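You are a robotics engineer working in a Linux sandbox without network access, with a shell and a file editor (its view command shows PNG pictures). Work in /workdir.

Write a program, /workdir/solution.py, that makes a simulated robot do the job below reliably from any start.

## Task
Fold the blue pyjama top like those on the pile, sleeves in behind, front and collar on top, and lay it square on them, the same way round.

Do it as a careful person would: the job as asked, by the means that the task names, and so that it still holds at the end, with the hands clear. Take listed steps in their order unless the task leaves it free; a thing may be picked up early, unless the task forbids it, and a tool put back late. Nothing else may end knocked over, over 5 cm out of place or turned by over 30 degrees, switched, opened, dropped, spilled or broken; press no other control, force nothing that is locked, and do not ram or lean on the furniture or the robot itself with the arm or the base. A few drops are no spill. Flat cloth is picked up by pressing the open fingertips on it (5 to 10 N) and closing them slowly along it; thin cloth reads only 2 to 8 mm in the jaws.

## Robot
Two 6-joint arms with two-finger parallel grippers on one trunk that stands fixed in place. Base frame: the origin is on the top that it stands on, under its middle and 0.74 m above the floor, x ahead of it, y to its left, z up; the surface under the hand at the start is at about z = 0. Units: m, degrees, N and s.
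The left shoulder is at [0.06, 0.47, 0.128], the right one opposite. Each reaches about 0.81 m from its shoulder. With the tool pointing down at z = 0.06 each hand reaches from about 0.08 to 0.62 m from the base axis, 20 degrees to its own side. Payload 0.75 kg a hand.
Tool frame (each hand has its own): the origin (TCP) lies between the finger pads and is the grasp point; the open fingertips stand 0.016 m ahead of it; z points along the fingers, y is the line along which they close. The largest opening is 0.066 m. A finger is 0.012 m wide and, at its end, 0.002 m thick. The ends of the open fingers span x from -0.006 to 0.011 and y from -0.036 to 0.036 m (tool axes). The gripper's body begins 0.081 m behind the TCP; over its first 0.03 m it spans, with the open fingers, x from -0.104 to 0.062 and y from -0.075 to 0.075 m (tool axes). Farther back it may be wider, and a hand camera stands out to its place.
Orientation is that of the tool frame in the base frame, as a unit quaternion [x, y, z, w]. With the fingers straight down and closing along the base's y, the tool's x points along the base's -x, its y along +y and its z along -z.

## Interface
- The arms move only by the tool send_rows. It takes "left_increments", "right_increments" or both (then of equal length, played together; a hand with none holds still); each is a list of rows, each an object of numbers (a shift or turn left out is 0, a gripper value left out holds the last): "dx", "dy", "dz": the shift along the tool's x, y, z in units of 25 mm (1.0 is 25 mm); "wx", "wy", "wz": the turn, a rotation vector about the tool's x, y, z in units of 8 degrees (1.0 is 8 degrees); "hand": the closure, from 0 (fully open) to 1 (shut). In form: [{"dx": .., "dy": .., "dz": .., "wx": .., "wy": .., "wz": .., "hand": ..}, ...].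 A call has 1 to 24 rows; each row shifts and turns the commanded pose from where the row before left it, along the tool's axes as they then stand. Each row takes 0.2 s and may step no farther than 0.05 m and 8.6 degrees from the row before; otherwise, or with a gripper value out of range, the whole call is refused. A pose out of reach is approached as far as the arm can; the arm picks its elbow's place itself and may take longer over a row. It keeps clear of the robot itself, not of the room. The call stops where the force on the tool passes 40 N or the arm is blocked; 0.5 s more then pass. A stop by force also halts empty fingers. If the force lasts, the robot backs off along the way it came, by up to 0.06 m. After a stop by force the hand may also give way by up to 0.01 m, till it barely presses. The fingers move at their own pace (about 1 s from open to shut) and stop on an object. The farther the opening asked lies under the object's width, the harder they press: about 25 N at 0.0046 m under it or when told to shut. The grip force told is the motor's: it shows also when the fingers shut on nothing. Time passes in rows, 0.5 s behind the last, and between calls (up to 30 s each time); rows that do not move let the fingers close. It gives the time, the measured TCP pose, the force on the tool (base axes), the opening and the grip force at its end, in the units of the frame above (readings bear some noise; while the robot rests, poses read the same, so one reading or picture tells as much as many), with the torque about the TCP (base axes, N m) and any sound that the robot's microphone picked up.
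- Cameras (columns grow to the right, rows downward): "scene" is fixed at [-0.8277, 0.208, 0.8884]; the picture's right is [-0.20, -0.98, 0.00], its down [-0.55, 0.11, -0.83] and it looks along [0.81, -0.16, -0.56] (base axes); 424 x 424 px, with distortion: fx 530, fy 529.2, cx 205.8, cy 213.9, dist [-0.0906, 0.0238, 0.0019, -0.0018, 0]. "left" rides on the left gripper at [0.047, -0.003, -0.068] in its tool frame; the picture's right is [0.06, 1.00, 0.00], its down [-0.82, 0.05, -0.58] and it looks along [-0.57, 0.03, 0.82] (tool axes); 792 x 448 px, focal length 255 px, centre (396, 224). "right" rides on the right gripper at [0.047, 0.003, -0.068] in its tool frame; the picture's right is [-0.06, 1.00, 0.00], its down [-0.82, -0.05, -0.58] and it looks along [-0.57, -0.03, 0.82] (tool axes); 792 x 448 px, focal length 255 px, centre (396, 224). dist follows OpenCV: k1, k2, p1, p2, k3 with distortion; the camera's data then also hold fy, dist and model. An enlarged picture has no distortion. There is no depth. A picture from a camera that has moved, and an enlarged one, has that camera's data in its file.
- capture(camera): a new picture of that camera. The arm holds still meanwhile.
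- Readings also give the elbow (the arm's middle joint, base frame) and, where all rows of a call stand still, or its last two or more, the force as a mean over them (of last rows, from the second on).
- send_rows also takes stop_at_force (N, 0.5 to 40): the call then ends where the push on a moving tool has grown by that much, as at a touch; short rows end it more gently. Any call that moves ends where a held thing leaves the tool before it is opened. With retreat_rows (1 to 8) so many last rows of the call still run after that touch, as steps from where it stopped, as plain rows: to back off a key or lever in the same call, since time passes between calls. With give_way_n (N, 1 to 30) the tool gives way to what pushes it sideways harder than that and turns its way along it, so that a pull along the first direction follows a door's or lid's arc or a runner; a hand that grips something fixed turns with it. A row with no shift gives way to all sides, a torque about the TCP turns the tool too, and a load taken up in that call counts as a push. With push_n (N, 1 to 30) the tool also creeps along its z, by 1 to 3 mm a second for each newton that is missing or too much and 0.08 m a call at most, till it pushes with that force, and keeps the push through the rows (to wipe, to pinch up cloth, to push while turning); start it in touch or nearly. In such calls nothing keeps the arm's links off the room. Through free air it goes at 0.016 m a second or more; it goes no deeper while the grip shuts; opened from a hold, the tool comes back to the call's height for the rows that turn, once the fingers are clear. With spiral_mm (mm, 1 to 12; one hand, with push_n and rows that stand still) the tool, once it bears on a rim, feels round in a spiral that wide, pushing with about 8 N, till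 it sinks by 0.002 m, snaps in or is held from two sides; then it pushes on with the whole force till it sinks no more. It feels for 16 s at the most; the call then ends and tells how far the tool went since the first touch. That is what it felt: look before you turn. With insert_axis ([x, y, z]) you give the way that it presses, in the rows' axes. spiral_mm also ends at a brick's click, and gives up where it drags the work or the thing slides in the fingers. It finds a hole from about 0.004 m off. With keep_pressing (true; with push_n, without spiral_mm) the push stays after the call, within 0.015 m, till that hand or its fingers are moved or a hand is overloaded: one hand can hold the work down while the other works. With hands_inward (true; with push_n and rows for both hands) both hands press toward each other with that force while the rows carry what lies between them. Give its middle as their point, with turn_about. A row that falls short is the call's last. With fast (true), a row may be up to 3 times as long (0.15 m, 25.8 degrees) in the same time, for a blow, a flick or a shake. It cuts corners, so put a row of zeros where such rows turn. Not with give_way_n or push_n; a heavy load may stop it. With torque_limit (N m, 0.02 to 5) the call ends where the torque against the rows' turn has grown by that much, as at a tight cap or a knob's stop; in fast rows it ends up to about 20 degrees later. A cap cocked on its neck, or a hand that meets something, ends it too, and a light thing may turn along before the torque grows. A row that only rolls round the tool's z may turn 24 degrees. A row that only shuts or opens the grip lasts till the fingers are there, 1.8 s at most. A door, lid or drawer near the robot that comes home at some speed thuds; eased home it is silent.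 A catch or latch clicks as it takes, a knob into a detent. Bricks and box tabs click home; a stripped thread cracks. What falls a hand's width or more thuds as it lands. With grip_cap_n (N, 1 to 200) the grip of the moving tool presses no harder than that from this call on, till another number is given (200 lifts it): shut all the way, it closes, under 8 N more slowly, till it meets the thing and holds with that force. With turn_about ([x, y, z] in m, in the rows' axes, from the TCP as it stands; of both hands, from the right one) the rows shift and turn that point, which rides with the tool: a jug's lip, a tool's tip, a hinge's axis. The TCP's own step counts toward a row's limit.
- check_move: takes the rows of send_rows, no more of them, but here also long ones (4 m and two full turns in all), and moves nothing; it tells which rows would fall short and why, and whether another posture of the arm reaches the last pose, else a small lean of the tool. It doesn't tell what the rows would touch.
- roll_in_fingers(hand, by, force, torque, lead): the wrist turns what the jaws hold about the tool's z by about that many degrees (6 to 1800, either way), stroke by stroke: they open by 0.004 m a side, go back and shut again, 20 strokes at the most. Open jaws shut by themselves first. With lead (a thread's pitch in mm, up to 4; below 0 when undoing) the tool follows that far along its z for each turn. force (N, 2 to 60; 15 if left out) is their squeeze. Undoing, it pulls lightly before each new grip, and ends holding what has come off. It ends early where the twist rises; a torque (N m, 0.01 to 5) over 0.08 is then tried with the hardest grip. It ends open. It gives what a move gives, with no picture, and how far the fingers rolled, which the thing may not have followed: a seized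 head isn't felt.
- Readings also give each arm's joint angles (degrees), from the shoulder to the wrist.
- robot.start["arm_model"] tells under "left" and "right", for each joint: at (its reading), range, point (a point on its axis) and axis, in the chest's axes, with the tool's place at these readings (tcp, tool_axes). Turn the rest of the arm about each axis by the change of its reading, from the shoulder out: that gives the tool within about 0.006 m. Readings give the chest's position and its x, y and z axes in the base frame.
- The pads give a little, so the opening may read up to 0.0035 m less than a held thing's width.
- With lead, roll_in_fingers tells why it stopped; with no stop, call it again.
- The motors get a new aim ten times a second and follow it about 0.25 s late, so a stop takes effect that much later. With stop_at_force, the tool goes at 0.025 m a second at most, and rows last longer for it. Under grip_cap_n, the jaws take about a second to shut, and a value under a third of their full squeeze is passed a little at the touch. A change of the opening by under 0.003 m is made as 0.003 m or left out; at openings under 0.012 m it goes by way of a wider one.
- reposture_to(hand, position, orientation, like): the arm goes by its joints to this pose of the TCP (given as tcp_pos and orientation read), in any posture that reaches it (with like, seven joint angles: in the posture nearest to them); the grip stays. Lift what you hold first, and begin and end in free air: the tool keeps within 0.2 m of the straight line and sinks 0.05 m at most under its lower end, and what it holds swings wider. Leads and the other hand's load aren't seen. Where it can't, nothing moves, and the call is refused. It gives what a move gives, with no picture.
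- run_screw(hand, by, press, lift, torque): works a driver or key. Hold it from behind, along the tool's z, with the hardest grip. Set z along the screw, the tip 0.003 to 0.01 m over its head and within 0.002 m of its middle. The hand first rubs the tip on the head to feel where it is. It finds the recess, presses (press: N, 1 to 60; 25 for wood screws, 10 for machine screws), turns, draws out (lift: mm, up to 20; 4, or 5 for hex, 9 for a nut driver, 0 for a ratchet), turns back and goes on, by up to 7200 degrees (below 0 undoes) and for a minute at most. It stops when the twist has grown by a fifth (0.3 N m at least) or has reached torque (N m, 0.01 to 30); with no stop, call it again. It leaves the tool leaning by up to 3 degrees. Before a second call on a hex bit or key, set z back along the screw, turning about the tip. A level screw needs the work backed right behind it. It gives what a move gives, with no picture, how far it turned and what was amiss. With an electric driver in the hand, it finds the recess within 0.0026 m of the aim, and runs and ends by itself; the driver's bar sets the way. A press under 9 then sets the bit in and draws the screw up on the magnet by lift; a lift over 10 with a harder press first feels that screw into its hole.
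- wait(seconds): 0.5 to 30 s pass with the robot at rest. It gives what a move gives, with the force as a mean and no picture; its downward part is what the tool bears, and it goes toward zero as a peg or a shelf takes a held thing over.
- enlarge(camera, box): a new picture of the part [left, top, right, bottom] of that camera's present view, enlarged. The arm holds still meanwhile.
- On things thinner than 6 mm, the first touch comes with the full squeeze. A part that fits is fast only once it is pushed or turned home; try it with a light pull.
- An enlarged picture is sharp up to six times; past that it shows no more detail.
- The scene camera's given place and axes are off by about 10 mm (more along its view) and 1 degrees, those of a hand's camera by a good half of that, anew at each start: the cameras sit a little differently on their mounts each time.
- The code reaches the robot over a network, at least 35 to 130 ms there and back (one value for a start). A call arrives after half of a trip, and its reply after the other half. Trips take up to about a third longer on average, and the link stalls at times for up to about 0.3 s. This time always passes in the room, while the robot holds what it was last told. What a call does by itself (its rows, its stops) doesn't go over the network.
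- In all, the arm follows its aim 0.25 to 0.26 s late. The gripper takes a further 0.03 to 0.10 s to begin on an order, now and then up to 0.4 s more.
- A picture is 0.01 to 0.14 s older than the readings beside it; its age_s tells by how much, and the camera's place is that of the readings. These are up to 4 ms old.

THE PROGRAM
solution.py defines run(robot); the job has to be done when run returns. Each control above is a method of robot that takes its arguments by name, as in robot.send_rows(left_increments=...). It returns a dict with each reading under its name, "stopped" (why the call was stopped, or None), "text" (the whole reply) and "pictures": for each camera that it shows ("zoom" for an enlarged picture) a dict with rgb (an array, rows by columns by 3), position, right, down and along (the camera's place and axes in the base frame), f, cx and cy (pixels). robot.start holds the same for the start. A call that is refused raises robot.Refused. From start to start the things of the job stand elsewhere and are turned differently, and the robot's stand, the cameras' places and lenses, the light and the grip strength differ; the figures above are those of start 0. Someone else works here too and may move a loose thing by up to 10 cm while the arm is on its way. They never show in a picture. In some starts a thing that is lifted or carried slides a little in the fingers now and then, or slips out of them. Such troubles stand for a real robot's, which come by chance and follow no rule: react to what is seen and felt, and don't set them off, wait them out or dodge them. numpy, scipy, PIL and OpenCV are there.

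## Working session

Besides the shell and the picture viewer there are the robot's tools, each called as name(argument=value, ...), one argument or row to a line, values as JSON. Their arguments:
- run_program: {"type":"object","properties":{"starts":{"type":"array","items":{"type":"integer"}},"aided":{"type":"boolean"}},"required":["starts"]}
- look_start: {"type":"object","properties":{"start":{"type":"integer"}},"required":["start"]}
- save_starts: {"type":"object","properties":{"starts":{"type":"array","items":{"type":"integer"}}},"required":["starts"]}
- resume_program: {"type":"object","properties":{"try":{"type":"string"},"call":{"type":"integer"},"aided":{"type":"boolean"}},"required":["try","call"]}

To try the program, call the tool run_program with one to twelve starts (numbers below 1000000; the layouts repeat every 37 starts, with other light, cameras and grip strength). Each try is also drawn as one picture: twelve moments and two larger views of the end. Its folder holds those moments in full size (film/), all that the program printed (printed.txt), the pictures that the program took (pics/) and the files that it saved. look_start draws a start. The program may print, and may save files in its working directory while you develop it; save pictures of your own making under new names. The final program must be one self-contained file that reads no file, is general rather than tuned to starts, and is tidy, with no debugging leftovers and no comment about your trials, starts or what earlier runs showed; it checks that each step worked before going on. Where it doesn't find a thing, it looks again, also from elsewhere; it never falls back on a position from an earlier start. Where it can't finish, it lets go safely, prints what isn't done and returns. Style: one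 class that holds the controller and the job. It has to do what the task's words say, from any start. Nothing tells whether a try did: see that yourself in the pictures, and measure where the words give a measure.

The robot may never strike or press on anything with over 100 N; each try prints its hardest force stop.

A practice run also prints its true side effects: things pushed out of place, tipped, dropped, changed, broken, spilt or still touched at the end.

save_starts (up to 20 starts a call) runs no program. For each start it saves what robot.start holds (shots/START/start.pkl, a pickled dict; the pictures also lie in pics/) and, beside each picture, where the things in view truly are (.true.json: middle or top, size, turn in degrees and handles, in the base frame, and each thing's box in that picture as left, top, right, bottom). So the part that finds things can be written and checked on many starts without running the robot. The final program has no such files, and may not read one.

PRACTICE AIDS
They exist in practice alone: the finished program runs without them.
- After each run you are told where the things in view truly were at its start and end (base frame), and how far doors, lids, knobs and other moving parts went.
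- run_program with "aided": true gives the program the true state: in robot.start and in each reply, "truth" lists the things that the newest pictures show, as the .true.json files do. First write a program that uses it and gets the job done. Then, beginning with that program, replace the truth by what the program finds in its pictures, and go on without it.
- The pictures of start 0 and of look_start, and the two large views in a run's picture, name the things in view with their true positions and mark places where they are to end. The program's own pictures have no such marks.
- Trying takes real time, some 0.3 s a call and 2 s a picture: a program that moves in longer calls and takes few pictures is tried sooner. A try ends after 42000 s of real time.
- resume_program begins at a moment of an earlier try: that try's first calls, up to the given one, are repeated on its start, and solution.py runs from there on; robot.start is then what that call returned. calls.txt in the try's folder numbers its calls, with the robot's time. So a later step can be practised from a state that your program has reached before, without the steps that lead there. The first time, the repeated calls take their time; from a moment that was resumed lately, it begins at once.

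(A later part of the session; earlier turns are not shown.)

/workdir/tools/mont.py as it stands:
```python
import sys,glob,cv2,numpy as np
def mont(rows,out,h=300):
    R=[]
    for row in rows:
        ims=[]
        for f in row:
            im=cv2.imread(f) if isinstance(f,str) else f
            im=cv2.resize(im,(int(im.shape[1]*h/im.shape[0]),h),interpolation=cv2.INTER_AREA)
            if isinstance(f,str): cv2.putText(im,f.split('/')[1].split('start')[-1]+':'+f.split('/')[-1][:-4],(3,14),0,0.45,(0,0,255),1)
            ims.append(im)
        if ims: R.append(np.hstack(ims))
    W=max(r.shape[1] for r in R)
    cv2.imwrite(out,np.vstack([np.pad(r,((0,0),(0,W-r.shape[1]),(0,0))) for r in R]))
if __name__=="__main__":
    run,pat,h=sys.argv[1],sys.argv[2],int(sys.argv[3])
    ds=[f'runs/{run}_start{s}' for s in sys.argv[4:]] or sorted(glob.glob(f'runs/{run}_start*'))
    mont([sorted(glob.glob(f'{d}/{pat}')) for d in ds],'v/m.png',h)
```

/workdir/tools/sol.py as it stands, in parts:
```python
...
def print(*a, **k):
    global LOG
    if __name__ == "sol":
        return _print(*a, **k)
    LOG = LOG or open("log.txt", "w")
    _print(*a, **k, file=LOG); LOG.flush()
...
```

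```bash
cd /workdir && cut -c1-330 runs/015_start97/log.txt | grep -v "^push\|seen" ; ls runs/015_start97 | head -60; cat tools/pk.py
```

```text
{'ALIGN_WAY': <function <lambda> at 0x7f0290534c20>}
[cal] #71 t=55.8 wall=62 | l [ 0.281 -0.047  0.195] e[-1.  3. -2.] F[-2.7, 8.4, -2.3] g65.9 | r [ 0.332 -0.523  0.356] e[ 3. -0. -4.] F[1.6, 0.2, 1.0] g65.9
misses [0.07 0.23 0.08 0.03 0.07 0.08 0.03 0.07 0.03 0.04 0.01 0.07 0.03 0.05 0.05 0.04] pile [  0.239  -0.259 -99.519] true [  0.245  -0.257 -99.   ]
[heap] #79 t=63.2 wall=69 | l [0.309 0.401 0.338] e[ 6. -1. -3.] F[4.6, -1.2, 4.8] g65.9 | r [ 0.303 -0.091  0.353] e[-0. -2.  0.] F[-5.8, -9.0, -9.8] g65.9
      truth [[0.106, 0.311, 0.004], [0.22, 0.135, 0.002], [0.13, 0.201, 0.001], [0.111, 0.205, 0.001]] [0.206, 0.224, 0.002] 0.102 [[0.046, 0.187, 0.032], [0.211, 0.125, 0.035], [0.224, 0.229, 0.01], [0.049, 0.31, 0.011]]
edge 0.56
OUT True [ 0.266 -0.196  8.   ]
[heap] #119 t=127.3 wall=141 | l [0.303 0.456 0.342] e[-0. -6.  1.] F[5.1, -0.9, 4.8] g65.9 | r [ 0.3   -0.106  0.39 ] e[-3.  1. -2.] F[-4.7, -7.9, -7.7] g65.9
      truth [[0.106, 0.311, 0.004], [0.22, 0.135, 0.002], [0.13, 0.201, 0.001], [0.111, 0.205, 0.001]] [0.206, 0.224, 0.002] 0.102 [[0.046, 0.187, 0.032], [0.211, 0.125, 0.035], [0.224, 0.229, 0.01], [0.049, 0.31, 0.011]]
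[pinch False] #122 t=135.0 wall=235 | l [0.03  0.274 0.016] e[ 0. -2.  9.] F[-6.1, 6.3, 25.4] g0.0 | r [0.219 0.135 0.02 ] e[ 3. -3.  7.] F[-5.1, -15.4, 7.8] g5.3
   !! #123 separation -0.014 clearance 0.015
   !! #124 separation 0.005 clearance 0.094
   !! #125 separation 0.005 clearance 0.094
spread False
[L] #133 t=148.5 wall=503 | l [0.309 0.463 0.346] e[6. 1. 4.] F[5.3, 0.2, 5.2] g65.9 | r [ 0.303 -0.11   0.395] e[-0. -3.  3.] F[-5.5, -7.3, -9.7] g65.4
      truth [[0.34, 0.373, 0.004], [0.255, 0.121, 0.001], [0.255, 0.206, 0.001], [0.254, 0.222, 0.002]] [0.33, 0.165, 0.002] 0.088 [[0.296, 0.361, 0.005], [0.244, 0.119, 0.029], [0.336, 0.136, 0.002], [0.348, 0.37, 0.002]]
None
[pinch True] #136 t=160.8 wall=718 | l [0.342 0.353 0.017] e[ 3. -3.  9.] F[4.7, 0.1, 8.8] g4.2 | r [0.257 0.121 0.02 ] e[-6.  1.  8.] F[-6.1, -8.3, 8.2] g4.7
      line t=160.8 span 0.232 lag [3, 1] Fy [0.1, -8.3] gap [0.0042, 0.0047]
      line t=165.1 span 0.297 lag [-1, 4] Fy [0.0, 8.7] gap [0.0034, 0.0046]
      line t=166.3 span 0.410 lag [5, 5] Fy [-0.7, 6.9] gap [0.0034, 0.0046]
      line t=167.4 span 0.511 lag [2, 7] Fy [-0.5, 0.1] gap [0.0034, 0.0046]
      line t=168.6 span 0.594 lag [1, 5] Fy [-0.7, 0.2] gap [0.0034, 0.0046]
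      line t=169.6 span 0.653 lag [1, 6] Fy [-0.6, 6.2] gap [0.0034, 0.0046]
      line t=170.4 span 0.682 lag [3, 4] Fy [-1.0, 4.3] gap [0.0034, 0.0046]
      line t=171.2 span 0.711 lag [2, 3] Fy [-2.5, 5.0] gap [0.0034, 0.0046]
      line t=172.2 span 0.740 lag [1, 3] Fy [-2.0, 4.8] gap [0.0034, 0.0046]
      line t=173.0 span 0.768 lag [1, 4] Fy [-2.8, 4.2] gap [0.0034, 0.0046]
      line t=173.8 span 0.793 lag [2, 5] Fy [-2.9, 4.7] gap [0.0034, 0.0046]
      line t=174.8 span 0.821 lag [2, 5] Fy [-3.4, 4.8] gap [0.0036, 0.0046]
      line t=175.6 span 0.845 lag [5, 6] Fy [-4.6, 5.4] gap [0.0036, 0.0046]
half 0.4325189146643512
[taut] #149 t=175.6 wall=1105 | l [0.314 0.563 0.42 ] e[-6. -5.  0.] F[-2.9, -4.6, -6.3] g3.6 | r [ 0.325 -0.282  0.421] e[5. 6. 1.] F[3.5, 5.4, 5.3] g4.6
      truth [[0.32, 0.575, 0.426], [0.332, -0.272, 0.403], [0.333, -0.036, 0.264], [0.333, 0.29, 0.251]] [0.326, 0.125, 0.219] 0.432 [[0.303, 0.57, 0.409], [0.324, -0.277, 0.413], [0.364, -0.278, 0.42], [0.324, 0.579, 0.419]]
spread True
[L] #162 t=191.4 wall=1402 | l [0.301 0.462 0.346] e[-2. -0.  5.] F[4.9, -0.7, 4.3] g65.9 | r [ 0.305 -0.11   0.392] e[ 2. -3.  0.] F[-4.7, -7.2, -7.3] g65.9
      truth [[0.258, 0.352, 0.012], [0.26, -0.026, 0.031], [0.359, 0.005, 0.004], [0.345, 0.327, 0.007]] [0.392, 0.168, 0.006] 0.061 [[0.177, 0.449, 0.006], [0.223, -0.095, 0.023], [0.458, 0.039, 0.004], [0.241, 0.485, 0.009]]
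{'origin': array([0.226, 0.159]), 'axes': array([[ 0.999, -0.045],
       [ 0.045,  0.999]]), 'length': np.float64(0.23329411764705887), 'star': np.float64(0.058306894370652104), 'skew': np.float64(0.020261437908496643), 'waves': array([0.003, 0.003]), 'hem': array([-0.135,  0.133]), 'shoulders': {1: np.float64(0.11847809947725943), -1: np.float64(0.12003270555475533)}}
[pinch True] #165 t=197.6 wall=1485 | l [0.318 0.347 0.02 ] e[-2. -2.  9.] F[1.5, -0.3, 11.8] g3.0 | r [ 0.343 -0.02   0.021] e[5. 0. 8.] F[-3.9, -2.3, 8.3] g2.3
align True
[A] #176 t=208.6 wall=1616 | l [0.3   0.462 0.342] e[-3. -0.  1.] F[4.6, -1.5, 5.3] g65.9 | r [ 0.302 -0.108  0.393] e[-1. -1.  1.] F[-6.2, -6.8, -8.2] g65.9
      truth [[0.357, 0.346, 0.021], [0.352, -0.012, 0.025], [0.413, 0.01, 0.002], [0.4, 0.324, 0.002]] [0.403, 0.169, 0.006] 0.05 [[0.297, 0.463, 0.009], [0.276, -0.075, 0.006], [0.388, -0.091, 0.008], [0.394, 0.411, 0.008]]
{'origin': array([0.275, 0.157]), 'axes': array([[ 1.   , -0.029],
       [ 0.029,  1.   ]]), 'length': np.float64(0.184), 'star': np.float64(0.10260029229082941), 'skew': np.float64(0.0062091503267973636), 'waves': array([0.003, 0.003]), 'hem': array([-0.13 ,  0.138]), 'shoulders': {1: np.float64(0.15207990956569045), -1: np.float64(0.13356207521095254)}}
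pile [ 0.263 -0.202  7.084] [ 0.266 -0.196  8.   ]
      carry l [0.433 0.061 0.08 ] tilt 0 q [48. 45. 48. -0. 88. 49.] r [0.293 0.057 0.08 ] tilt 15 q [ 71.  45.  47. -14.  82.  71.]
      carry l [0.432 0.081 0.22 ] tilt 10 q [46. 32. 43. -1. 95. 48.] r [0.293 0.077 0.22 ] tilt 25 q [ 70.  35.  42. -10.  80.  68.]
      carry l [0.428 0.097 0.305] tilt 20 q [45. 25. 40.  2. 95. 71.] r [0.302 0.037 0.315] tilt 30 q [66. 26. 39. -5. 85. 40.]
      carry l [0.391 0.106 0.385] tilt 30 q [50. 15. 42. -4. 93. 97.] r [0.302 0.003 0.415] tilt 45 q [62. 14. 45.  1. 76. 13.]
      carry l [0.326 0.096 0.467] tilt 45 q [ 51.   4.  46.   8.  85. 127.] r [ 0.288 -0.03   0.512] tilt 60 q [ 57.   7.  42.  15.  73. -13.]
      carry l [0.253 0.052 0.56 ] tilt 65 q [ 63.   2.  40.   4.  73. 162.] r [ 0.269 -0.073  0.62 ] tilt 80 q [ 47.   3.  37.  38.  68. -38.]
      carry l [ 0.196 -0.034  0.57 ] tilt 75 q [ 70.  10.  36.  14.  61. 153.] r [ 0.212 -0.159  0.63 ] tilt 75 q [ 42. -11.  45.  39.  79. -36.]
      carry l [ 0.204 -0.098  0.57 ] tilt 90 q [ 72.  14.  43.  20.  35. 148.] r [ 0.22  -0.223  0.63 ] tilt 70 q [ 22. -10.  37.  55.  95. -38.]
      carry l [ 0.209 -0.097  0.53 ] tilt 80 q [ 71.  14.  43.  17.  44. 150.] r [ 0.225 -0.223  0.59 ] tilt 60 q [ 26. -10.  40.  47. 101. -40.]
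      carry l [ 0.318 -0.08   0.43 ] tilt 60 q [ 64.  22.  38.   4.  60. 161.] r [ 0.334 -0.213  0.47 ] tilt 35 q [ 33.  -0.  45.  19. 104. -54.]
      carry l [ 0.194 -0.138  0.325] tilt 45 q [ 76.  29.  40.   5.  67. 157.] r [ 0.211 -0.276  0.325] tilt 10 q [ 49. -25.  94.   3. 101. -47.]
      carry l [ 0.141 -0.155  0.265] tilt 40 q [ 79.  32.  43.  13.  67. 159.] r [ 0.158 -0.293  0.265] tilt 5 q [ 59. -32. 111.   2.  97. -38.]
      carry l [ 0.185 -0.149  0.21 ] tilt 35 q [ 74.  36.  46.  15.  66. 153.] r [ 0.203 -0.288  0.21 ] tilt 0 q [ 52. -24. 116.   0.  88. -45.]
      carry l [ 0.295 -0.135  0.12 ] tilt 30 q [ 66.  43.  48.  10.  60. 161.] r [ 0.312 -0.274  0.12 ] tilt 0 q [ 38.  -4. 114.   0.  70. -59.]
      carry l [ 0.344 -0.129  0.095] tilt 30 q [ 61.  49.  42.  12.  61. 155.] r [ 0.361 -0.268  0.095] tilt 0 q [ 34.   5. 108.   0.  67. -63.]
[pinch True] #183 t=221.8 wall=1723 | l [0.428 0.061 0.019] e[-2. -1.  8.] F[2.4, -2.8, 9.1] g4.9 | r [0.297 0.06  0.023] e[3. 2. 9.] F[-1.5, -2.9, 9.2] g6.1
[hang] #187 t=231.9 wall=1882 | l [ 0.197 -0.091  0.571] e[-6. -1.  1.] F[1.0, -2.9, 4.7] g4.6 | r [ 0.216 -0.228  0.634] e[-3.  3.  2.] F[-4.2, 1.7, -11.4] g4.4
      truth [[0.157, -0.216, 0.104], [0.245, -0.238, 0.328], [0.213, -0.126, 0.564], [0.169, -0.113, 0.358]] [0.194, -0.139, 0.512] 0.638 [[0.153, -0.117, 0.437], [0.204, -0.27, 0.377], [0.276, -0.163, 0.485], [0.21, -0.083, 0.555]]
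[z1] #189 t=234.7 wall=1928 | l [ 0.308 -0.077  0.43 ] e[-7. -3. -4.] F[-5.3, 11.2, -9.5] g4.6 | r [ 0.331 -0.216  0.482] e[-1.  1.  6.] F[1.1, 0.7, 3.9] g4.4
      truth [[0.169, -0.254, 0.049], [0.363, -0.231, 0.163], [0.33, -0.104, 0.406], [0.307, -0.093, 0.2]] [0.326, -0.121, 0.354] 0.481 [[0.165, -0.253, 0.05], [0.252, -0.274, 0.06], [0.388, -0.132, 0.316], [0.316, -0.057, 0.417]]
[z2] #191 t=238.0 wall=1986 | l [ 0.14  -0.151  0.273] e[-2. -2.  2.] F[0.3, -3.0, 2.5] g4.6 | r [ 0.161 -0.29   0.272] e[ 3.  4. -1.] F[1.7, 4.4, 4.1] g4.2
      truth [[0.17, -0.255, 0.049], [0.288, -0.239, 0.059], [0.151, -0.175, 0.236], [0.158, -0.104, 0.07]] [0.142, -0.189, 0.185] 0.288 [[0.117, -0.139, 0.127], [0.156, -0.306, 0.234], [0.314, -0.24, 0.067], [0.23, -0.104, 0.057]]
[z3] #193 t=241.6 wall=2057 | l [ 0.338 -0.123  0.101] e[-6.  2. -1.] F[-7.0, 12.7, -3.1] g4.4 | r [ 0.358 -0.267  0.104] e[-3.  1.  1.] F[-6.2, -2.0, -0.6] g4.4
      truth [[0.175, -0.26, 0.057], [0.297, -0.239, 0.059], [0.335, -0.141, 0.07], [0.156, -0.113, 0.07]] [0.267, -0.165, 0.078] 0.115 [[0.148, -0.11, 0.066], [0.175, -0.264, 0.055], [0.363, -0.282, 0.09], [0.344, -0.098, 0.094]]
fold True
[side] #204 t=256.6 wall=2121 | l [0.331 0.519 0.355] e[ 1. -1. -5.] F[4.7, 0.2, 6.3] g65.9 | r [ 0.331 -0.518  0.358] e[ 1.  2. -2.] F[2.6, 0.2, 2.2] g65.9
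      truth [[0.175, -0.26, 0.055], [0.296, -0.239, 0.059], [0.336, -0.143, 0.063], [0.153, -0.113, 0.068]] [0.266, -0.165, 0.079] 0.1 [[0.145, -0.109, 0.062], [0.174, -0.263, 0.052], [0.382, -0.272, 0.069], [0.36, -0.106, 0.058]]
RESULT in pile axes: corners [[-0.108, 0.103], [-0.1, -0.054], [0.104, -0.091], [0.106, 0.076]] own [[-0.099, -0.051], [0.024, -0.047], [0.077, 0.043], [-0.1, 0.098], [0.004, 0.031]] {'centre': [0.266, -0.198, 0.068], 'top_z': 0.1, 'lies_open': 0.22}
cal.pkl
calls.txt
film
film.png
log.txt
m079_heap.png
m119_heap.png
m133_L.png
m162_L.png
m176_A.png
pics
printed.txt
s079_heap.jpg
s119_heap.jpg
s133_L.jpg
s149_taut.jpg
s162_L.jpg
s176_A.jpg
s187_hang.jpg
s189_z1.jpg
s191_z2.jpg
s193_z3.jpg
s203_end.jpg
s204_side.jpg
solution.py
"""pk.py RUN tags height out starts... : tag or tag#k (k-th) or tag* (all)."""
import sys,glob; sys.path.insert(0,'/workdir/tools')
from mont import mont
import cv2
def pick(run,s,tags,crop=(90,510,30,330)):
    out=[]
    for t in tags:
        every=t.endswith('*'); t,_,k=t.rstrip('*').partition('#')
        fs=sorted(glob.glob(f'/workdir/runs/{run}_start{s}/s*_{t}.jpg'))
        for f in (fs if every else fs[int(k or 0):][:1]):
            im=cv2.imread(f)
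            if im.shape[1]==600: im=im[crop[2]:crop[3], crop[0]:crop[1]].copy()
            k=im.shape[0]/360
            cv2.putText(im,f"{s} {f.split('/')[-1][1:-4]}",(3,int(18*k)),0,0.6*k,(0,0,255),1+int(k>1.5))
            out.append((f,im))
    return [im for f,im in sorted(out,key=lambda a:a[0])]
def sheet(ims,out,h,W=1900):
    rows=[[]]; w=0
    for im in ims:
        if im is None: rows.append([]); w=0; continue
        iw=im.shape[1]*h/im.shape[0]
        if w+iw>W: rows.append([]); w=0
        rows[-1].append(im); w+=iw
    mont(rows,f'/workdir/v/{out}.png',h)
if __name__=="__main__":
    run,tags,h,out=sys.argv[1],sys.argv[2].split(','),int(sys.argv[3]),sys.argv[4]
    sheet(sum([pick(run,s,tags)+([None] if len(tags)>2 else []) for s in sys.argv[5:]],[]),out,h)
```

```bash
cd /workdir && python3 tools/pk.py 015 'heap*,taut*,L*,A,hang,z1,z2,z3,end,side' 300 a 97; python3 -c "
from PIL import Image; print(Image.open('v/a.png').size)"
```

```text
(1740, 900)
```

View /workdir/v/a.png

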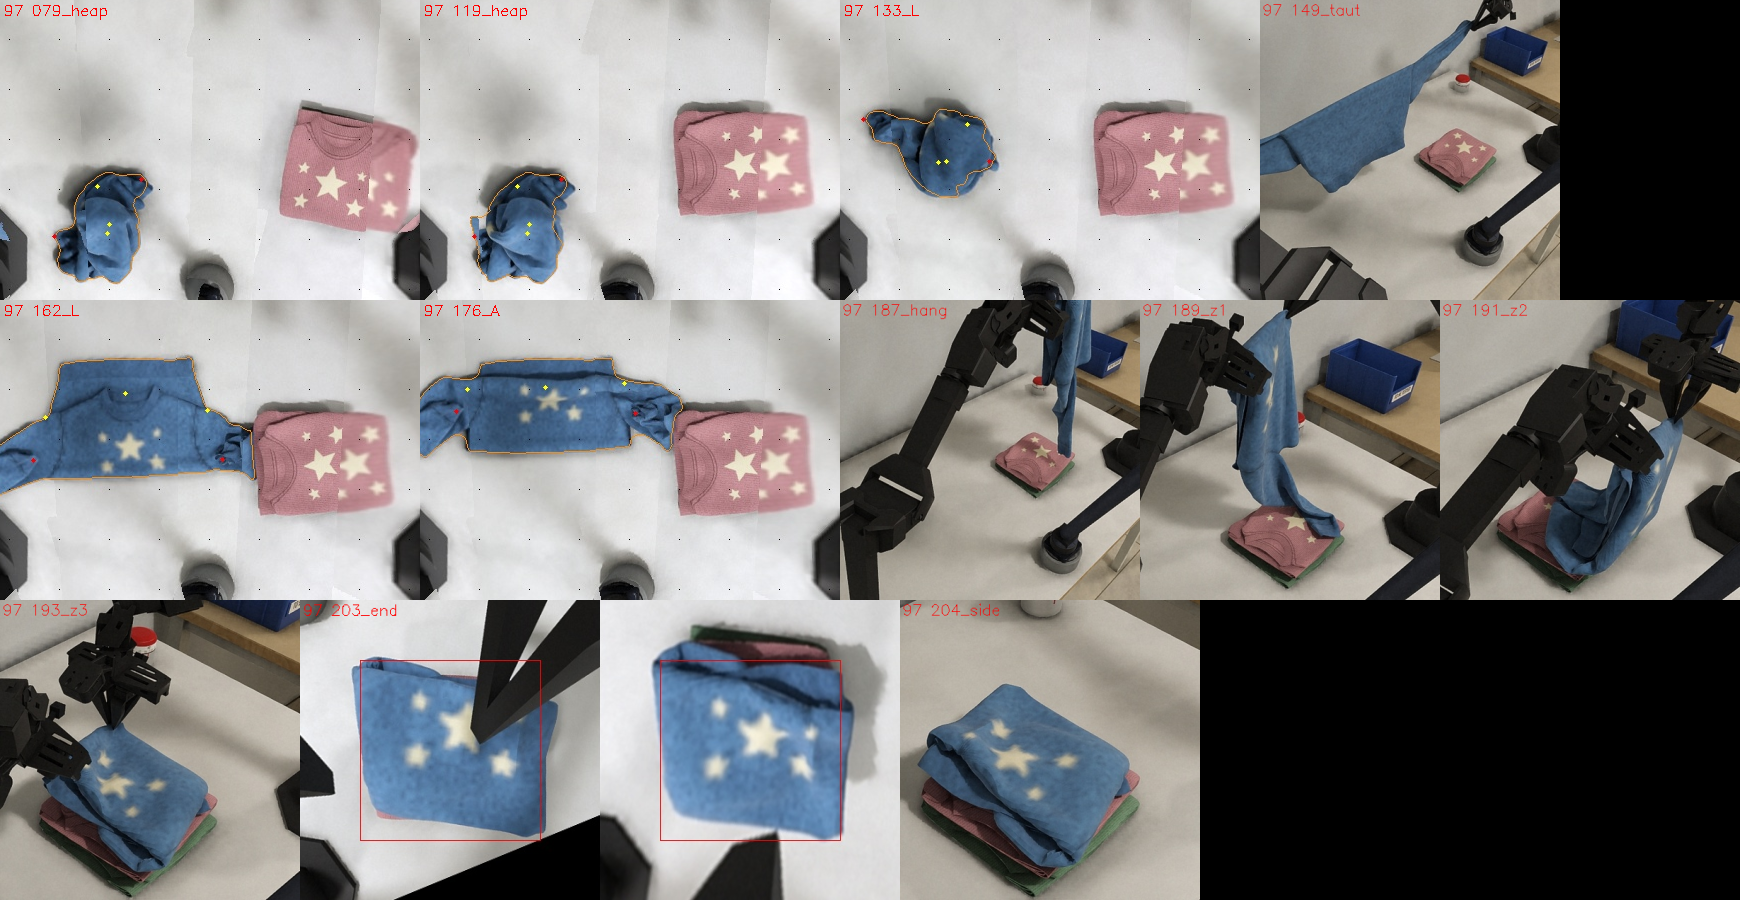

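```bash
cd /workdir && python3 tools/pk.py 015 'heap#1,taut*,L*' 260 a 89 107 78 75 77 90 93; for s in 89 107 78 75 77 90 93; do echo == $s; grep -A1 "pinch\|taut" runs/015_start$s/log.txt | grep -v "^--\|line t" | cut -c1-200 | head -8; grep "^half\|^spread" runs/015_start$s/log.txt | tr '\n' ' '; done
```

```text
== 89
[pinch True] #121 t=131.1 wall=319 | l [0.3   0.039 0.017] e[-4. -1.  9.] F[-4.1, 2.9, 8.9] g6.0 | r [ 0.321 -0.18   0.02 ] e[3. 0. 9.] F[-1.2, -3.6, 9.8] g4.0
[taut] #134 t=144.3 wall=678 | l [0.318 0.275 0.416] e[ -2. -13.  -4.] F[3.3, -18.9, 4.9] g5.2 | r [ 0.318 -0.555  0.422] e[-2. 13.  2.] F[-3.1, 16.4, -6.3] g3.9
      truth [[0.299, -0.532, 0.349], [0.308, 0.275, 0.393], [0.323, -0.024, 0.338], [0.33, -0.356, 0.334]] [0.335, -0.191, 0.301] 0.439 [[0.355, -0.587, 0.404], [0.345, 0.26, 0.408], [0.303, 0.275, 0.
[pinch True] #150 t=173.3 wall=1228 | l [0.39  0.131 0.02 ] e[ 1. -1.  9.] F[-2.7, 4.3, 8.5] g2.6 | r [ 0.453 -0.423  0.022] e[4. 2. 9.] F[0.9, -0.5, 9.2] g7.0
[taut] #161 t=186.5 wall=1608 | l [0.316 0.245 0.411] e[ -4. -15.  -9.] F[4.5, -20.0, 4.9] g2.7 | r [ 0.317 -0.526  0.421] e[-3. 14.  1.] F[-2.7, 18.0, -5.7] g5.1
      truth [[0.329, -0.54, 0.398], [0.311, 0.237, 0.376], [0.338, -0.098, 0.351], [0.334, -0.45, 0.392]] [0.343, -0.275, 0.338] 0.434 [[0.33, 0.239, 0.384], [0.312, 0.239, 0.383], [0.291, -0.537, 0.3
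half 0.42523513193682233 spread True half 0.3957434714044085 spread True == 107
[pinch True] #132 t=140.4 wall=322 | l [ 0.116 -0.013  0.02 ] e[2. 4. 7.] F[-2.6, 9.8, 10.1] g7.0 | r [ 0.147 -0.24   0.018] e[-1. -4.  7.] F[-7.0, -1.6, 8.0] g3.8
[taut] #145 t=152.9 wall=669 | l [0.32  0.276 0.419] e[ -0. -12.  -1.] F[4.0, -13.1, 5.4] g4.3 | r [ 0.32  -0.562  0.425] e[-0.  6.  5.] F[-1.7, 10.2, -5.6] g3.8
      truth [[0.306, -0.532, 0.343], [0.325, 0.267, 0.41], [0.333, -0.058, 0.313], [0.333, -0.386, 0.317]] [0.342, -0.223, 0.281] 0.436 [[0.355, -0.6, 0.396], [0.34, 0.26, 0.405], [0.32, 0.271, 0.414]
half 0.4289885795468685 spread True == 78
[pinch True] #120 t=140.4 wall=203 | l [ 0.149 -0.046  0.02 ] e[0. 0. 0.] F[-0.8, -2.0, 1.9] g5.9 | r [ 0.217 -0.262  0.016] e[0. 0. 0.] F[0.9, -0.6, 1.3] g7.4
[taut] #131 t=154.4 wall=575 | l [0.324 0.262 0.416] e[0. 0. 0.] F[1.3, -0.3, 2.0] g5.0 | r [ 0.32  -0.539  0.416] e[0. 0. 0.] F[2.2, -1.2, 4.9] g0.0
      truth [[0.348, -0.146, 0.035], [0.326, 0.26, 0.397], [0.366, 0.209, 0.142], [0.294, -0.002, 0.001]] [0.309, 0.109, 0.033] 0.425 [[0.383, -0.163, 0.006], [0.375, 0.248, 0.252], [0.322, 0.263, 0.4
[pinch False] #146 t=175.2 wall=863 | l [0.254 0.397 0.019] e[0. 0. 0.] F[0.2, 0.5, 1.5] g0.0 | r [ 0.36  -0.162  0.019] e[ 0. -0.  0.] F[-1.1, 0.5, -0.2] g5.1
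spread False
half None spread False spread False == 75
[pinch True] #128 t=142.9 wall=329 | l [ 0.277 -0.075  0.02 ] e[-8. -2.  9.] F[-8.9, 6.5, 8.7] g6.2 | r [ 0.374 -0.28   0.018] e[ 0. -0.  8.] F[-4.2, -2.2, 6.5] g3.9
[taut] #139 t=155.3 wall=667 | l [0.322 0.249 0.417] e[  2. -11.  -3.] F[3.3, -10.5, 5.0] g5.1 | r [ 0.316 -0.536  0.424] e[-4.  4.  4.] F[-2.5, 6.6, -5.7] g3.9
      truth [[0.289, -0.573, 0.332], [0.322, 0.249, 0.4], [0.324, -0.023, 0.306], [0.304, -0.345, 0.296]] [0.32, -0.185, 0.267] 0.427 [[0.352, 0.239, 0.397], [0.319, 0.251, 0.409], [0.282, -0.569, 0.3
[pinch True] #155 t=179.4 wall=1054 | l [0.423 0.11  0.019] e[3. 2. 8.] F[-5.3, 5.5, 13.2] g4.6 | r [ 0.376 -0.425  0.018] e[1. 2. 9.] F[-1.3, -2.0, 11.7] g4.8
[taut] #160 t=187.2 wall=1347 | l [0.324 0.148 0.406] e[  4. -12. -14.] F[1.4, -3.6, -4.3] g4.1 | r [ 0.315 -0.437  0.424] e[-5.  3.  4.] F[-2.7, 1.6, -7.1] g4.4
      truth [[0.308, -0.438, 0.427], [0.37, 0.144, 0.327], [0.333, -0.012, 0.316], [0.339, -0.349, 0.343]] [0.34, -0.182, 0.279] 0.443 [[0.372, 0.155, 0.334], [0.319, 0.156, 0.399], [0.269, -0.44, 0.3
half 0.39835839458712374 spread True half 0.29851521840099116 spread True == 77
[pinch True] #114 t=122.4 wall=321 | l [0.083 0.276 0.017] e[ 3. -1.  9.] F[1.9, -2.5, 6.2] g3.2 | r [0.265 0.136 0.022] e[0. 0. 8.] F[-6.0, -13.0, 8.7] g6.8
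[taut] #127 t=135.3 wall=649 | l [0.316 0.56  0.426] e[-4. -8.  6.] F[-2.6, -11.2, -5.4] g3.2 | r [ 0.32  -0.274  0.417] e[-0. 14. -3.] F[3.9, 12.2, 5.3] g4.4
      truth [[0.338, 0.623, 0.359], [0.325, -0.275, 0.397], [0.345, 0.053, 0.318], [0.346, 0.375, 0.322]] [0.334, 0.216, 0.287] 0.44 [[0.332, 0.62, 0.356], [0.321, -0.276, 0.399], [0.333, -0.274, 0.39
[pinch True] #143 t=159.1 wall=1028 | l [0.282 0.45  0.017] e[ 5. -0.  8.] F[1.7, 2.5, 9.2] g5.0 | r [ 0.256 -0.076  0.024] e[4. 2. 9.] F[-0.8, -1.5, 9.3] g8.2
[taut] #149 t=167.6 wall=1343 | l [0.318 0.46  0.421] e[ -2. -10.   1.] F[-1.9, -9.5, -6.2] g5.6 | r [ 0.32  -0.174  0.412] e[-0. 16. -8.] F[3.6, 13.0, 4.5] g6.8
      truth [[0.32, 0.458, 0.428], [0.32, -0.171, 0.419], [0.327, 0.054, 0.34], [0.346, 0.398, 0.377]] [0.339, 0.228, 0.314] 0.437 [[0.258, 0.468, 0.338], [0.307, -0.197, 0.403], [0.363, -0.16, 0.398]
half 0.427157542236889 spread True half 0.3266871943176674 spread True == 90
[pinch True] #115 t=123.7 wall=297 | l [0.142 0.267 0.018] e[-3.  1.  8.] F[-6.3, -4.3, 8.2] g5.3 | r [0.164 0.036 0.014] e[-1. -7.  6.] F[-3.4, -6.4, 7.7] g4.4
[taut] #128 t=136.4 wall=595 | l [0.317 0.554 0.426] e[ -3. -14.   6.] F[-4.2, -15.1, -7.7] g3.3 | r [ 0.32  -0.272  0.421] e[-0. 16.  1.] F[4.5, 19.6, 5.2] g4.4
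      truth [[0.35, 0.621, 0.363], [0.322, -0.272, 0.404], [0.334, 0.03, 0.342], [0.345, 0.356, 0.338]] [0.334, 0.196, 0.306] 0.444 [[0.344, 0.62, 0.36], [0.317, -0.276, 0.406], [0.354, -0.263, 0.408]
[pinch True] #144 t=164.0 wall=1110 | l [0.254 0.431 0.02 ] e[3. 2. 7.] F[2.9, 0.9, 10.6] g4.6 | r [ 0.282 -0.078  0.022] e[ 3. -4.  7.] F[-0.8, -3.4, 9.6] g3.5
[taut] #157 t=178.2 wall=1563 | l [0.316 0.557 0.424] e[ -4. -11.   4.] F[-4.6, -12.5, -6.5] g4.0 | r [ 0.318 -0.273  0.414] e[-2. 15. -6.] F[3.6, 15.9, 3.2] g3.7
      truth [[0.325, 0.562, 0.435], [0.326, -0.263, 0.397], [0.347, 0.099, 0.347], [0.349, 0.443, 0.382]] [0.362, 0.271, 0.329] 0.438 [[0.307, 0.584, 0.374], [0.322, -0.274, 0.408], [0.335, -0.263, 0.
half 0.4278945260221753 spread True half 0.4295409868966641 spread False == 93
[pinch True] #122 t=139.0 wall=290 | l [0.075 0.269 0.019] e[-1. -4.  9.] F[-5.4, -3.1, 6.5] g4.3 | r [0.216 0.084 0.019] e[ 4. -3.  7.] F[-2.5, -8.3, 8.3] g4.3
[taut] #133 t=150.4 wall=546 | l [0.316 0.535 0.426] e[-4. -5.  6.] F[-2.4, -7.3, -5.3] g4.3 | r [ 0.322 -0.249  0.419] e[ 2. 11. -1.] F[4.6, 10.0, 5.4] g4.0
      truth [[0.299, 0.549, 0.338], [0.324, -0.249, 0.403], [0.332, 0.025, 0.31], [0.34, 0.347, 0.309]] [0.332, 0.188, 0.275] 0.436 [[0.3, 0.564, 0.337], [0.319, -0.254, 0.411], [0.354, -0.25, 0.404],
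[pinch True] #149 t=174.4 wall=988 | l [0.279 0.438 0.017] e[1. 0. 8.] F[0.4, 2.0, 10.8] g4.0 | r [ 0.237 -0.079  0.025] e[ 6. -1.  8.] F[-0.9, -2.9, 7.6] g4.7
[taut] #154 t=182.3 wall=1237 | l [0.315 0.436 0.421] e[-5. -4.  1.] F[-1.2, -2.3, -6.2] g3.7 | r [ 0.323 -0.152  0.407] e[  3.   8. -13.] F[-0.1, 1.7, -3.7] g4.0
      truth [[0.328, 0.434, 0.41], [0.378, -0.141, 0.314], [0.322, 0.009, 0.264], [0.334, 0.34, 0.326]] [0.321, 0.181, 0.25] 0.425 [[0.282, 0.454, 0.324], [0.319, -0.157, 0.394], [0.372, -0.165, 0.319
half 0.39810257613667827 spread True half 0.29981161634102976 spread True 
```

View /workdir/v/a.png

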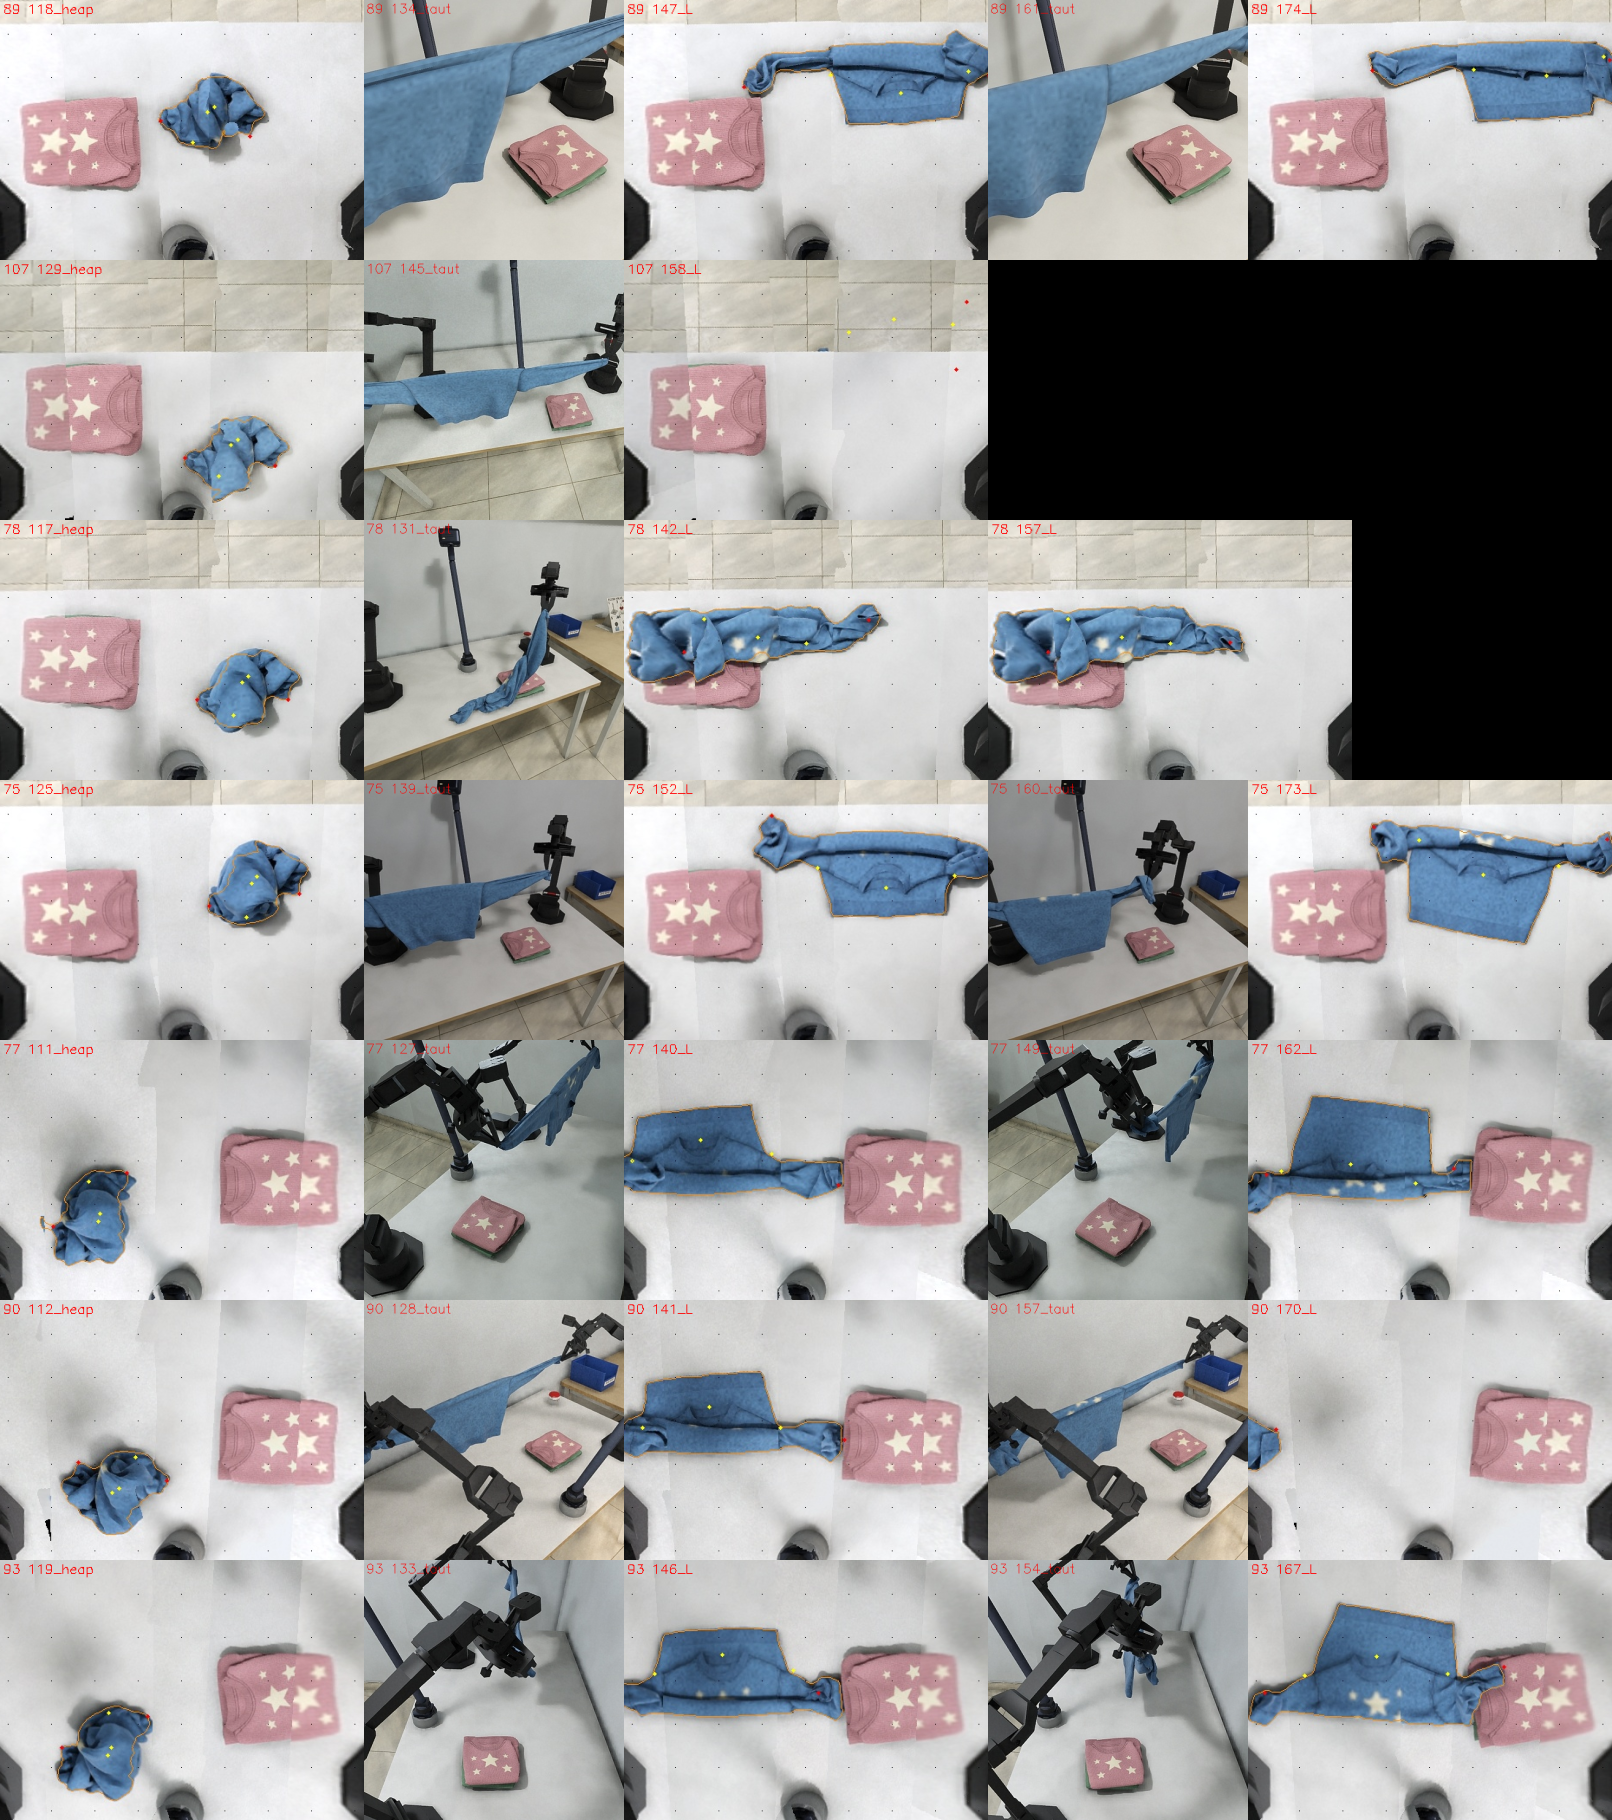

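```bash
cd /workdir && cat src/e8.py; ls runs | grep "^01[01]\|^009" | tr '\n' ' '; ls runs/011_start13 runs/010_start11 runs/009_start11 2>/dev/null | tr '\n' ' '
```

```text
PLAN = {11: dict(al=(0.03, 0.01), turn=0, zig=1), 13: dict(al=(0.06, 0.03), turn=90, zig=1), 7: dict(al=None, turn=90, zig=1), 32: dict(al=(0.025, 0.0), turn=90, zig=0),
        30: dict(al=(0.04, 0.02), turn=90, zig=1, tilt=0.04), 25: dict(al=(0.04, 0.02), turn=0, zig=1, far=0.05, op=0.03), 15: dict(al=(0.04, 0.02), turn=45, zig=1, op=0.06, F=9),
        3: dict(al=(0.04, 0.02), turn=0, zig=1, tilt=0.04), 16: dict(al=(0.04, 0.02), turn=90, zig=1, op=0.03), 6: dict(al=(0.09, 0.03), turn=90, zig=1, beta=0),
        23: dict(al=(0.04, 0.02), turn=90, zig=2, beta=45), 19: dict(al=None, turn=0, zig=0)}
def experiment(f):
    V = PLAN[f.number()]
    f.calibrate(); f.show("cal"); print(V, f.pile)
    sg = 1 if f.pile[1] > 0 else -1
    y0 = -sg * 0.045
    f.top("heap", f.blue()["centre"], False)
    T = f.blue(); oc = np.array(T["own_corners"]); cs = dict(zip(SIDES, sorted([oc[0], oc[1]], key=lambda p: -p[1])))
    ax = unit((cs["left"] - cs["right"])[:2])
    ok = f.pinch({h: f.pinch_pose(h, cs[h][:2] - SIGN[h] * 0.012 * ax, heading(-SIGN[h] * ax), 20) for h in SIDES}); f.show(f"cuffs {ok}")
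    def both(x, z, w, lean=30): return {h: f.facing(h, [x, y0 + SIGN[h] * w, z], lean) for h in SIDES}
    def inward(h): return -90 * SIGN[h]
    def cells(m): return MAP[garment(m)]
    W = 0.385
    if sg > 0:
        f.move(f.lifted(SIDES, 0.06), both(0.3, 0.25, 0.16), both(0.33, 0.44, 0.3, 50), both(0.25, 0.38, W, 30), step=0.045)
        f.move(both(0.21, 0.29, W, 5), both(0.32, 0.16, W, 10), both(0.42, 0.09, W - 0.01), both(0.40, 0.09, W - 0.12), step=0.04)
    else:
        f.move(f.lifted(SIDES, 0.06), both(0.3, 0.25, 0.16), both(0.38, 0.44, 0.3, 50), both(0.50, 0.40, W, 40), step=0.045)
        f.move(both(0.49, 0.29, W), both(0.37, 0.16, W), both(0.215, 0.09, W - 0.01, 0), both(0.23, 0.09, W - 0.14, 10), step=0.04)
    f.release(SIDES, 0.066)
    def body(tag):
        P = cells(f.top(tag, (0.32, y0), False)); T = f.blue(); sh = np.array(T["own_corners"])[2:, :2]; sh = sh[np.argsort(-sh[:, 1])]
        mid = sh.mean(0); c = P[np.abs(P[:, 1] - mid[1]) < 0.11]
        rows = [c[np.abs(c[:, 1] - y) < 0.0011][:, 0] for y in np.unique(c[:, 1])]; ys = np.unique(c[:, 1])
        lo, hi = np.polyfit(ys, [r.min() for r in rows], 1), np.polyfit(ys, [r.max() for r in rows], 1)
        hem, fold = (lo, hi) if sg > 0 else (hi, lo); u = -sg * unit([1, -fold[0]]); o = np.array([np.polyval(fold, mid[1]), mid[1]]); v = np.array([-u[1], u[0]]) * -sg
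        Q = np.c_[(P - o) @ u, (P - o) @ v]; L = abs(np.polyval(hem, mid[1]) - o[0]); b = Q[(Q[:, 0] > L - 0.035) & (Q[:, 0] < L - 0.015) & (np.abs(Q[:, 1]) < 0.17)][:, 1]
        print(tag, "origin", o, "u", u, "len", round(L, 3), "neck", round((np.array(T["neck"][:2]) - o) @ u, 3), "shoulders", (sh - o) @ u, (sh - o) @ v, "hem v", b.min(), b.max())
        return o, u, v, L, dict(zip(SIDES, sh)), Q
    o, u, v, L, sh, Q = body("L")
    if V["al"]:
        lift, over = V["al"]; shift = 0.205 - 0.052 - np.mean([(sh[h] - o) @ u for h in SIDES]); shift = shift + (L - 0.205); print("shift", shift)
        spots = {}
        for h in SIDES:
            vv = (sh[h] - o) @ v + SIGN[h] * 0.018; col = Q[np.abs(Q[:, 1] - vv) < 0.004][:, 0]
            spots[h] = o + vv * v + (min(col.max(), (sh[h] - o) @ u) - 0.016) * u
        P = {h: f.pinch_pose(h, spots[h], heading(-SIGN[h] * v), 25, 0.0, (0,)) for h in SIDES}
        ok = f.pinch(P, 0.035); f.show(f"tips {ok}")
        def al(du, z): return {h: f.nearest(h, at(spots[h] + du * u + SIGN[h] * 0.004 * v, 0.016 + z), P[h][1]) for h in SIDES}
        f.move(al(0.0, lift), al(shift + over, lift), al(shift + over, min(lift, 0.035)), al(shift, 0.012), step=0.025); f.release(SIDES, 0.035)
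        o, u, v, L, sh, Q = body("A")
    s = sg * v; top = np.mean([(sh[h] - o) @ u for h in SIDES]) + 0.02
    ends = dict(fold=0.018, collar=min(top - 0.008, L - 0.02))
    near, far = ("right", "left") if sg > 0 else ("left", "right"); role = {near: "collar" if sg > 0 else "fold", far: "fold" if sg > 0 else "collar"}
    ahead = heading(-sg * u)
    R = {near: tool(ahead, 38 if V["turn"] else 30), far: tool(ahead + 180, 8) if V["turn"] else tool(ahead, 0)}
    P = {h: f.touching(o + ends[role[h]] * u + 0.1 * s, R[h]) for h in SIDES}
    ok = f.pinch(P, V.get("op", 0.045), V.get("F", 6.0)); f.show(f"line {ok}")
    turn = sg * V["turn"]; c0 = o + 0.1 * u; c1 = np.array([0.33, 0.0]) if turn else np.array([0.33 if sg > 0 else 0.29, sg * (0.04 + V.get("far", 0.0))])
    def pair(c, ang, ds, du, z, tilt=0.0, beta=0.0):
        M = rot(2, ang); uu, ss = M[:2, :2] @ u, M[:2, :2] @ s; B = Rotation.from_rotvec(np.cross(UP, at(ss, 0)) * beta, degrees=True).as_matrix()
        k = np.sqrt(1 - (tilt / (ends["collar"] - ends["fold"])) ** 2)
        return {h: f.nearest(h, at(c + ds * ss + (du + (ends[role[h]] - 0.1) * k + (0.003 if role[h] == "collar" else -0.003)) * uu, z + tilt * (0.5 if role[h] == "fold" else -0.5)), B @ M @ R[h]) for h in SIDES}
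    tilt = V.get("tilt", 0.0); beta = V.get("beta", 25 if turn else 0); Lt = 0.53
    f.move(pair(c0, 0, 0.1, 0, 0.08), pair(c0, 0, 0.08, 0, 0.22), pair((c0 + c1) / 2, turn / 2, 0.03, 0, 0.4, tilt), pair(c1, turn, -0.03 - V.get('far', 0), 0.02, Lt + 0.025, tilt), step=0.04)
    f.play(f.still(SIDES, 4)); f.scene("hang", at(c1, 0.3), 0.38)
    if V["zig"] == 1: f.move(pair(c1, turn, -0.05 - V.get('far', 0), 0.04, Lt - 0.01, tilt), pair(c1, turn, 0.09, 0.05, Lt - 0.15, tilt), pair(c1, turn, 0.0, 0.02, 0.29, tilt / 2), step=0.025)
    elif V["zig"] == 2: f.move(pair(c1, turn, 0.06, 0.11, Lt, tilt), pair(c1, turn, 0.06, 0.04, Lt - 0.15, tilt), pair(c1, turn, 0.0, 0.02, 0.29, tilt / 2), step=0.025)
    else: f.move(pair(c1, turn, 0.02, 0.03, Lt - 0.03, tilt), pair(c1, turn, 0.03, 0.05, 0.33, tilt), step=0.03)
    f.scene("z1", at(c1, 0.15), 0.25)
    f.move(pair(c1, turn, -0.03, 0.0, 0.265), pair(c1, turn, -0.10, 0.0, 0.19), step=0.025); f.scene("z2", at(c1, 0.1), 0.22)
    f.move(pair(c1, turn, -0.06, 0.0, 0.15), pair(c1, turn, 0.04, 0, 0.065, 0, beta), pair(c1, turn, 0.085, 0, 0.035, 0, beta), step=0.025); f.scene("z3", at(c1, 0.05), 0.2)
    f.play(f.still(SIDES, 2), 0.55)
    f.move({h: (f.aim(h)[0] - 0.04 * f.aim(h)[1][:, 2], f.aim(h)[1]) for h in SIDES}, pair(c1, turn, 0.11, 0, 0.16))
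    f.top("end", c1, False); f.scene("end", at(c1, 0.0), 0.18)
009_start0 009_start11 009_start13 009_start15 009_start16 009_start19 009_start20 009_start24 009_start25 009_start30 009_start32 009_start7 010_start11 010_start13 010_start16 010_start21 010_start23 010_start25 010_start3 010_start30 010_start32 010_start50 010_start6 010_start7 011_start11 011_start13 011_start15 011_start16 011_start19 011_start23 011_start25 011_start3 011_start30 011_start32 011_start6 011_start7 runs/009_start11: calls.txt film film.png log.txt m078_heap.png m094_L.png m111_F.png pics printed.txt s078_heap.jpg s094_L.jpg s099_hang.jpg s111_F.jpg s112_F.jpg solution.py  runs/010_start11: cal.pkl calls.txt film film.png log.txt m078_heap.png m092_L.png m107_G.png m123_F.png m136_T1.png m148_T2.png m160_T3.png m172_U.png m194_end.png pics printed.txt s078_heap.jpg s092_L.jpg s097_hang.jpg s107_G.jpg s113_hang2.jpg s123_F.jpg s124_F.jpg s136_T1.jpg s148_T2.jpg s160_T3.jpg s172_U.jpg s173_U.jpg s180_under.jpg s183_sling.jpg s194_end.jpg s195_end.jpg solution.py  runs/011_start13: cal.pkl calls.txt film film.png log.txt m078_heap.png m091_L.png m103_A.png m123_end.png pics printed.txt s078_heap.jpg s091_L.jpg s103_A.jpg s109_hang.jpg s111_z1.jpg s113_z2.jpg s115_z3.jpg s123_end.jpg s124_end.jpg solution.py 
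```

```bash
cd /workdir && python3 tools/pk.py 011 'L,A' 310 a 11 13 32 30 25 15 3 16 6 23; python3 tools/pk.py 010 'L,hang,G,hang2,F*' 230 b 11 13 16 21 23 25 3
```

```text
(no output)
```

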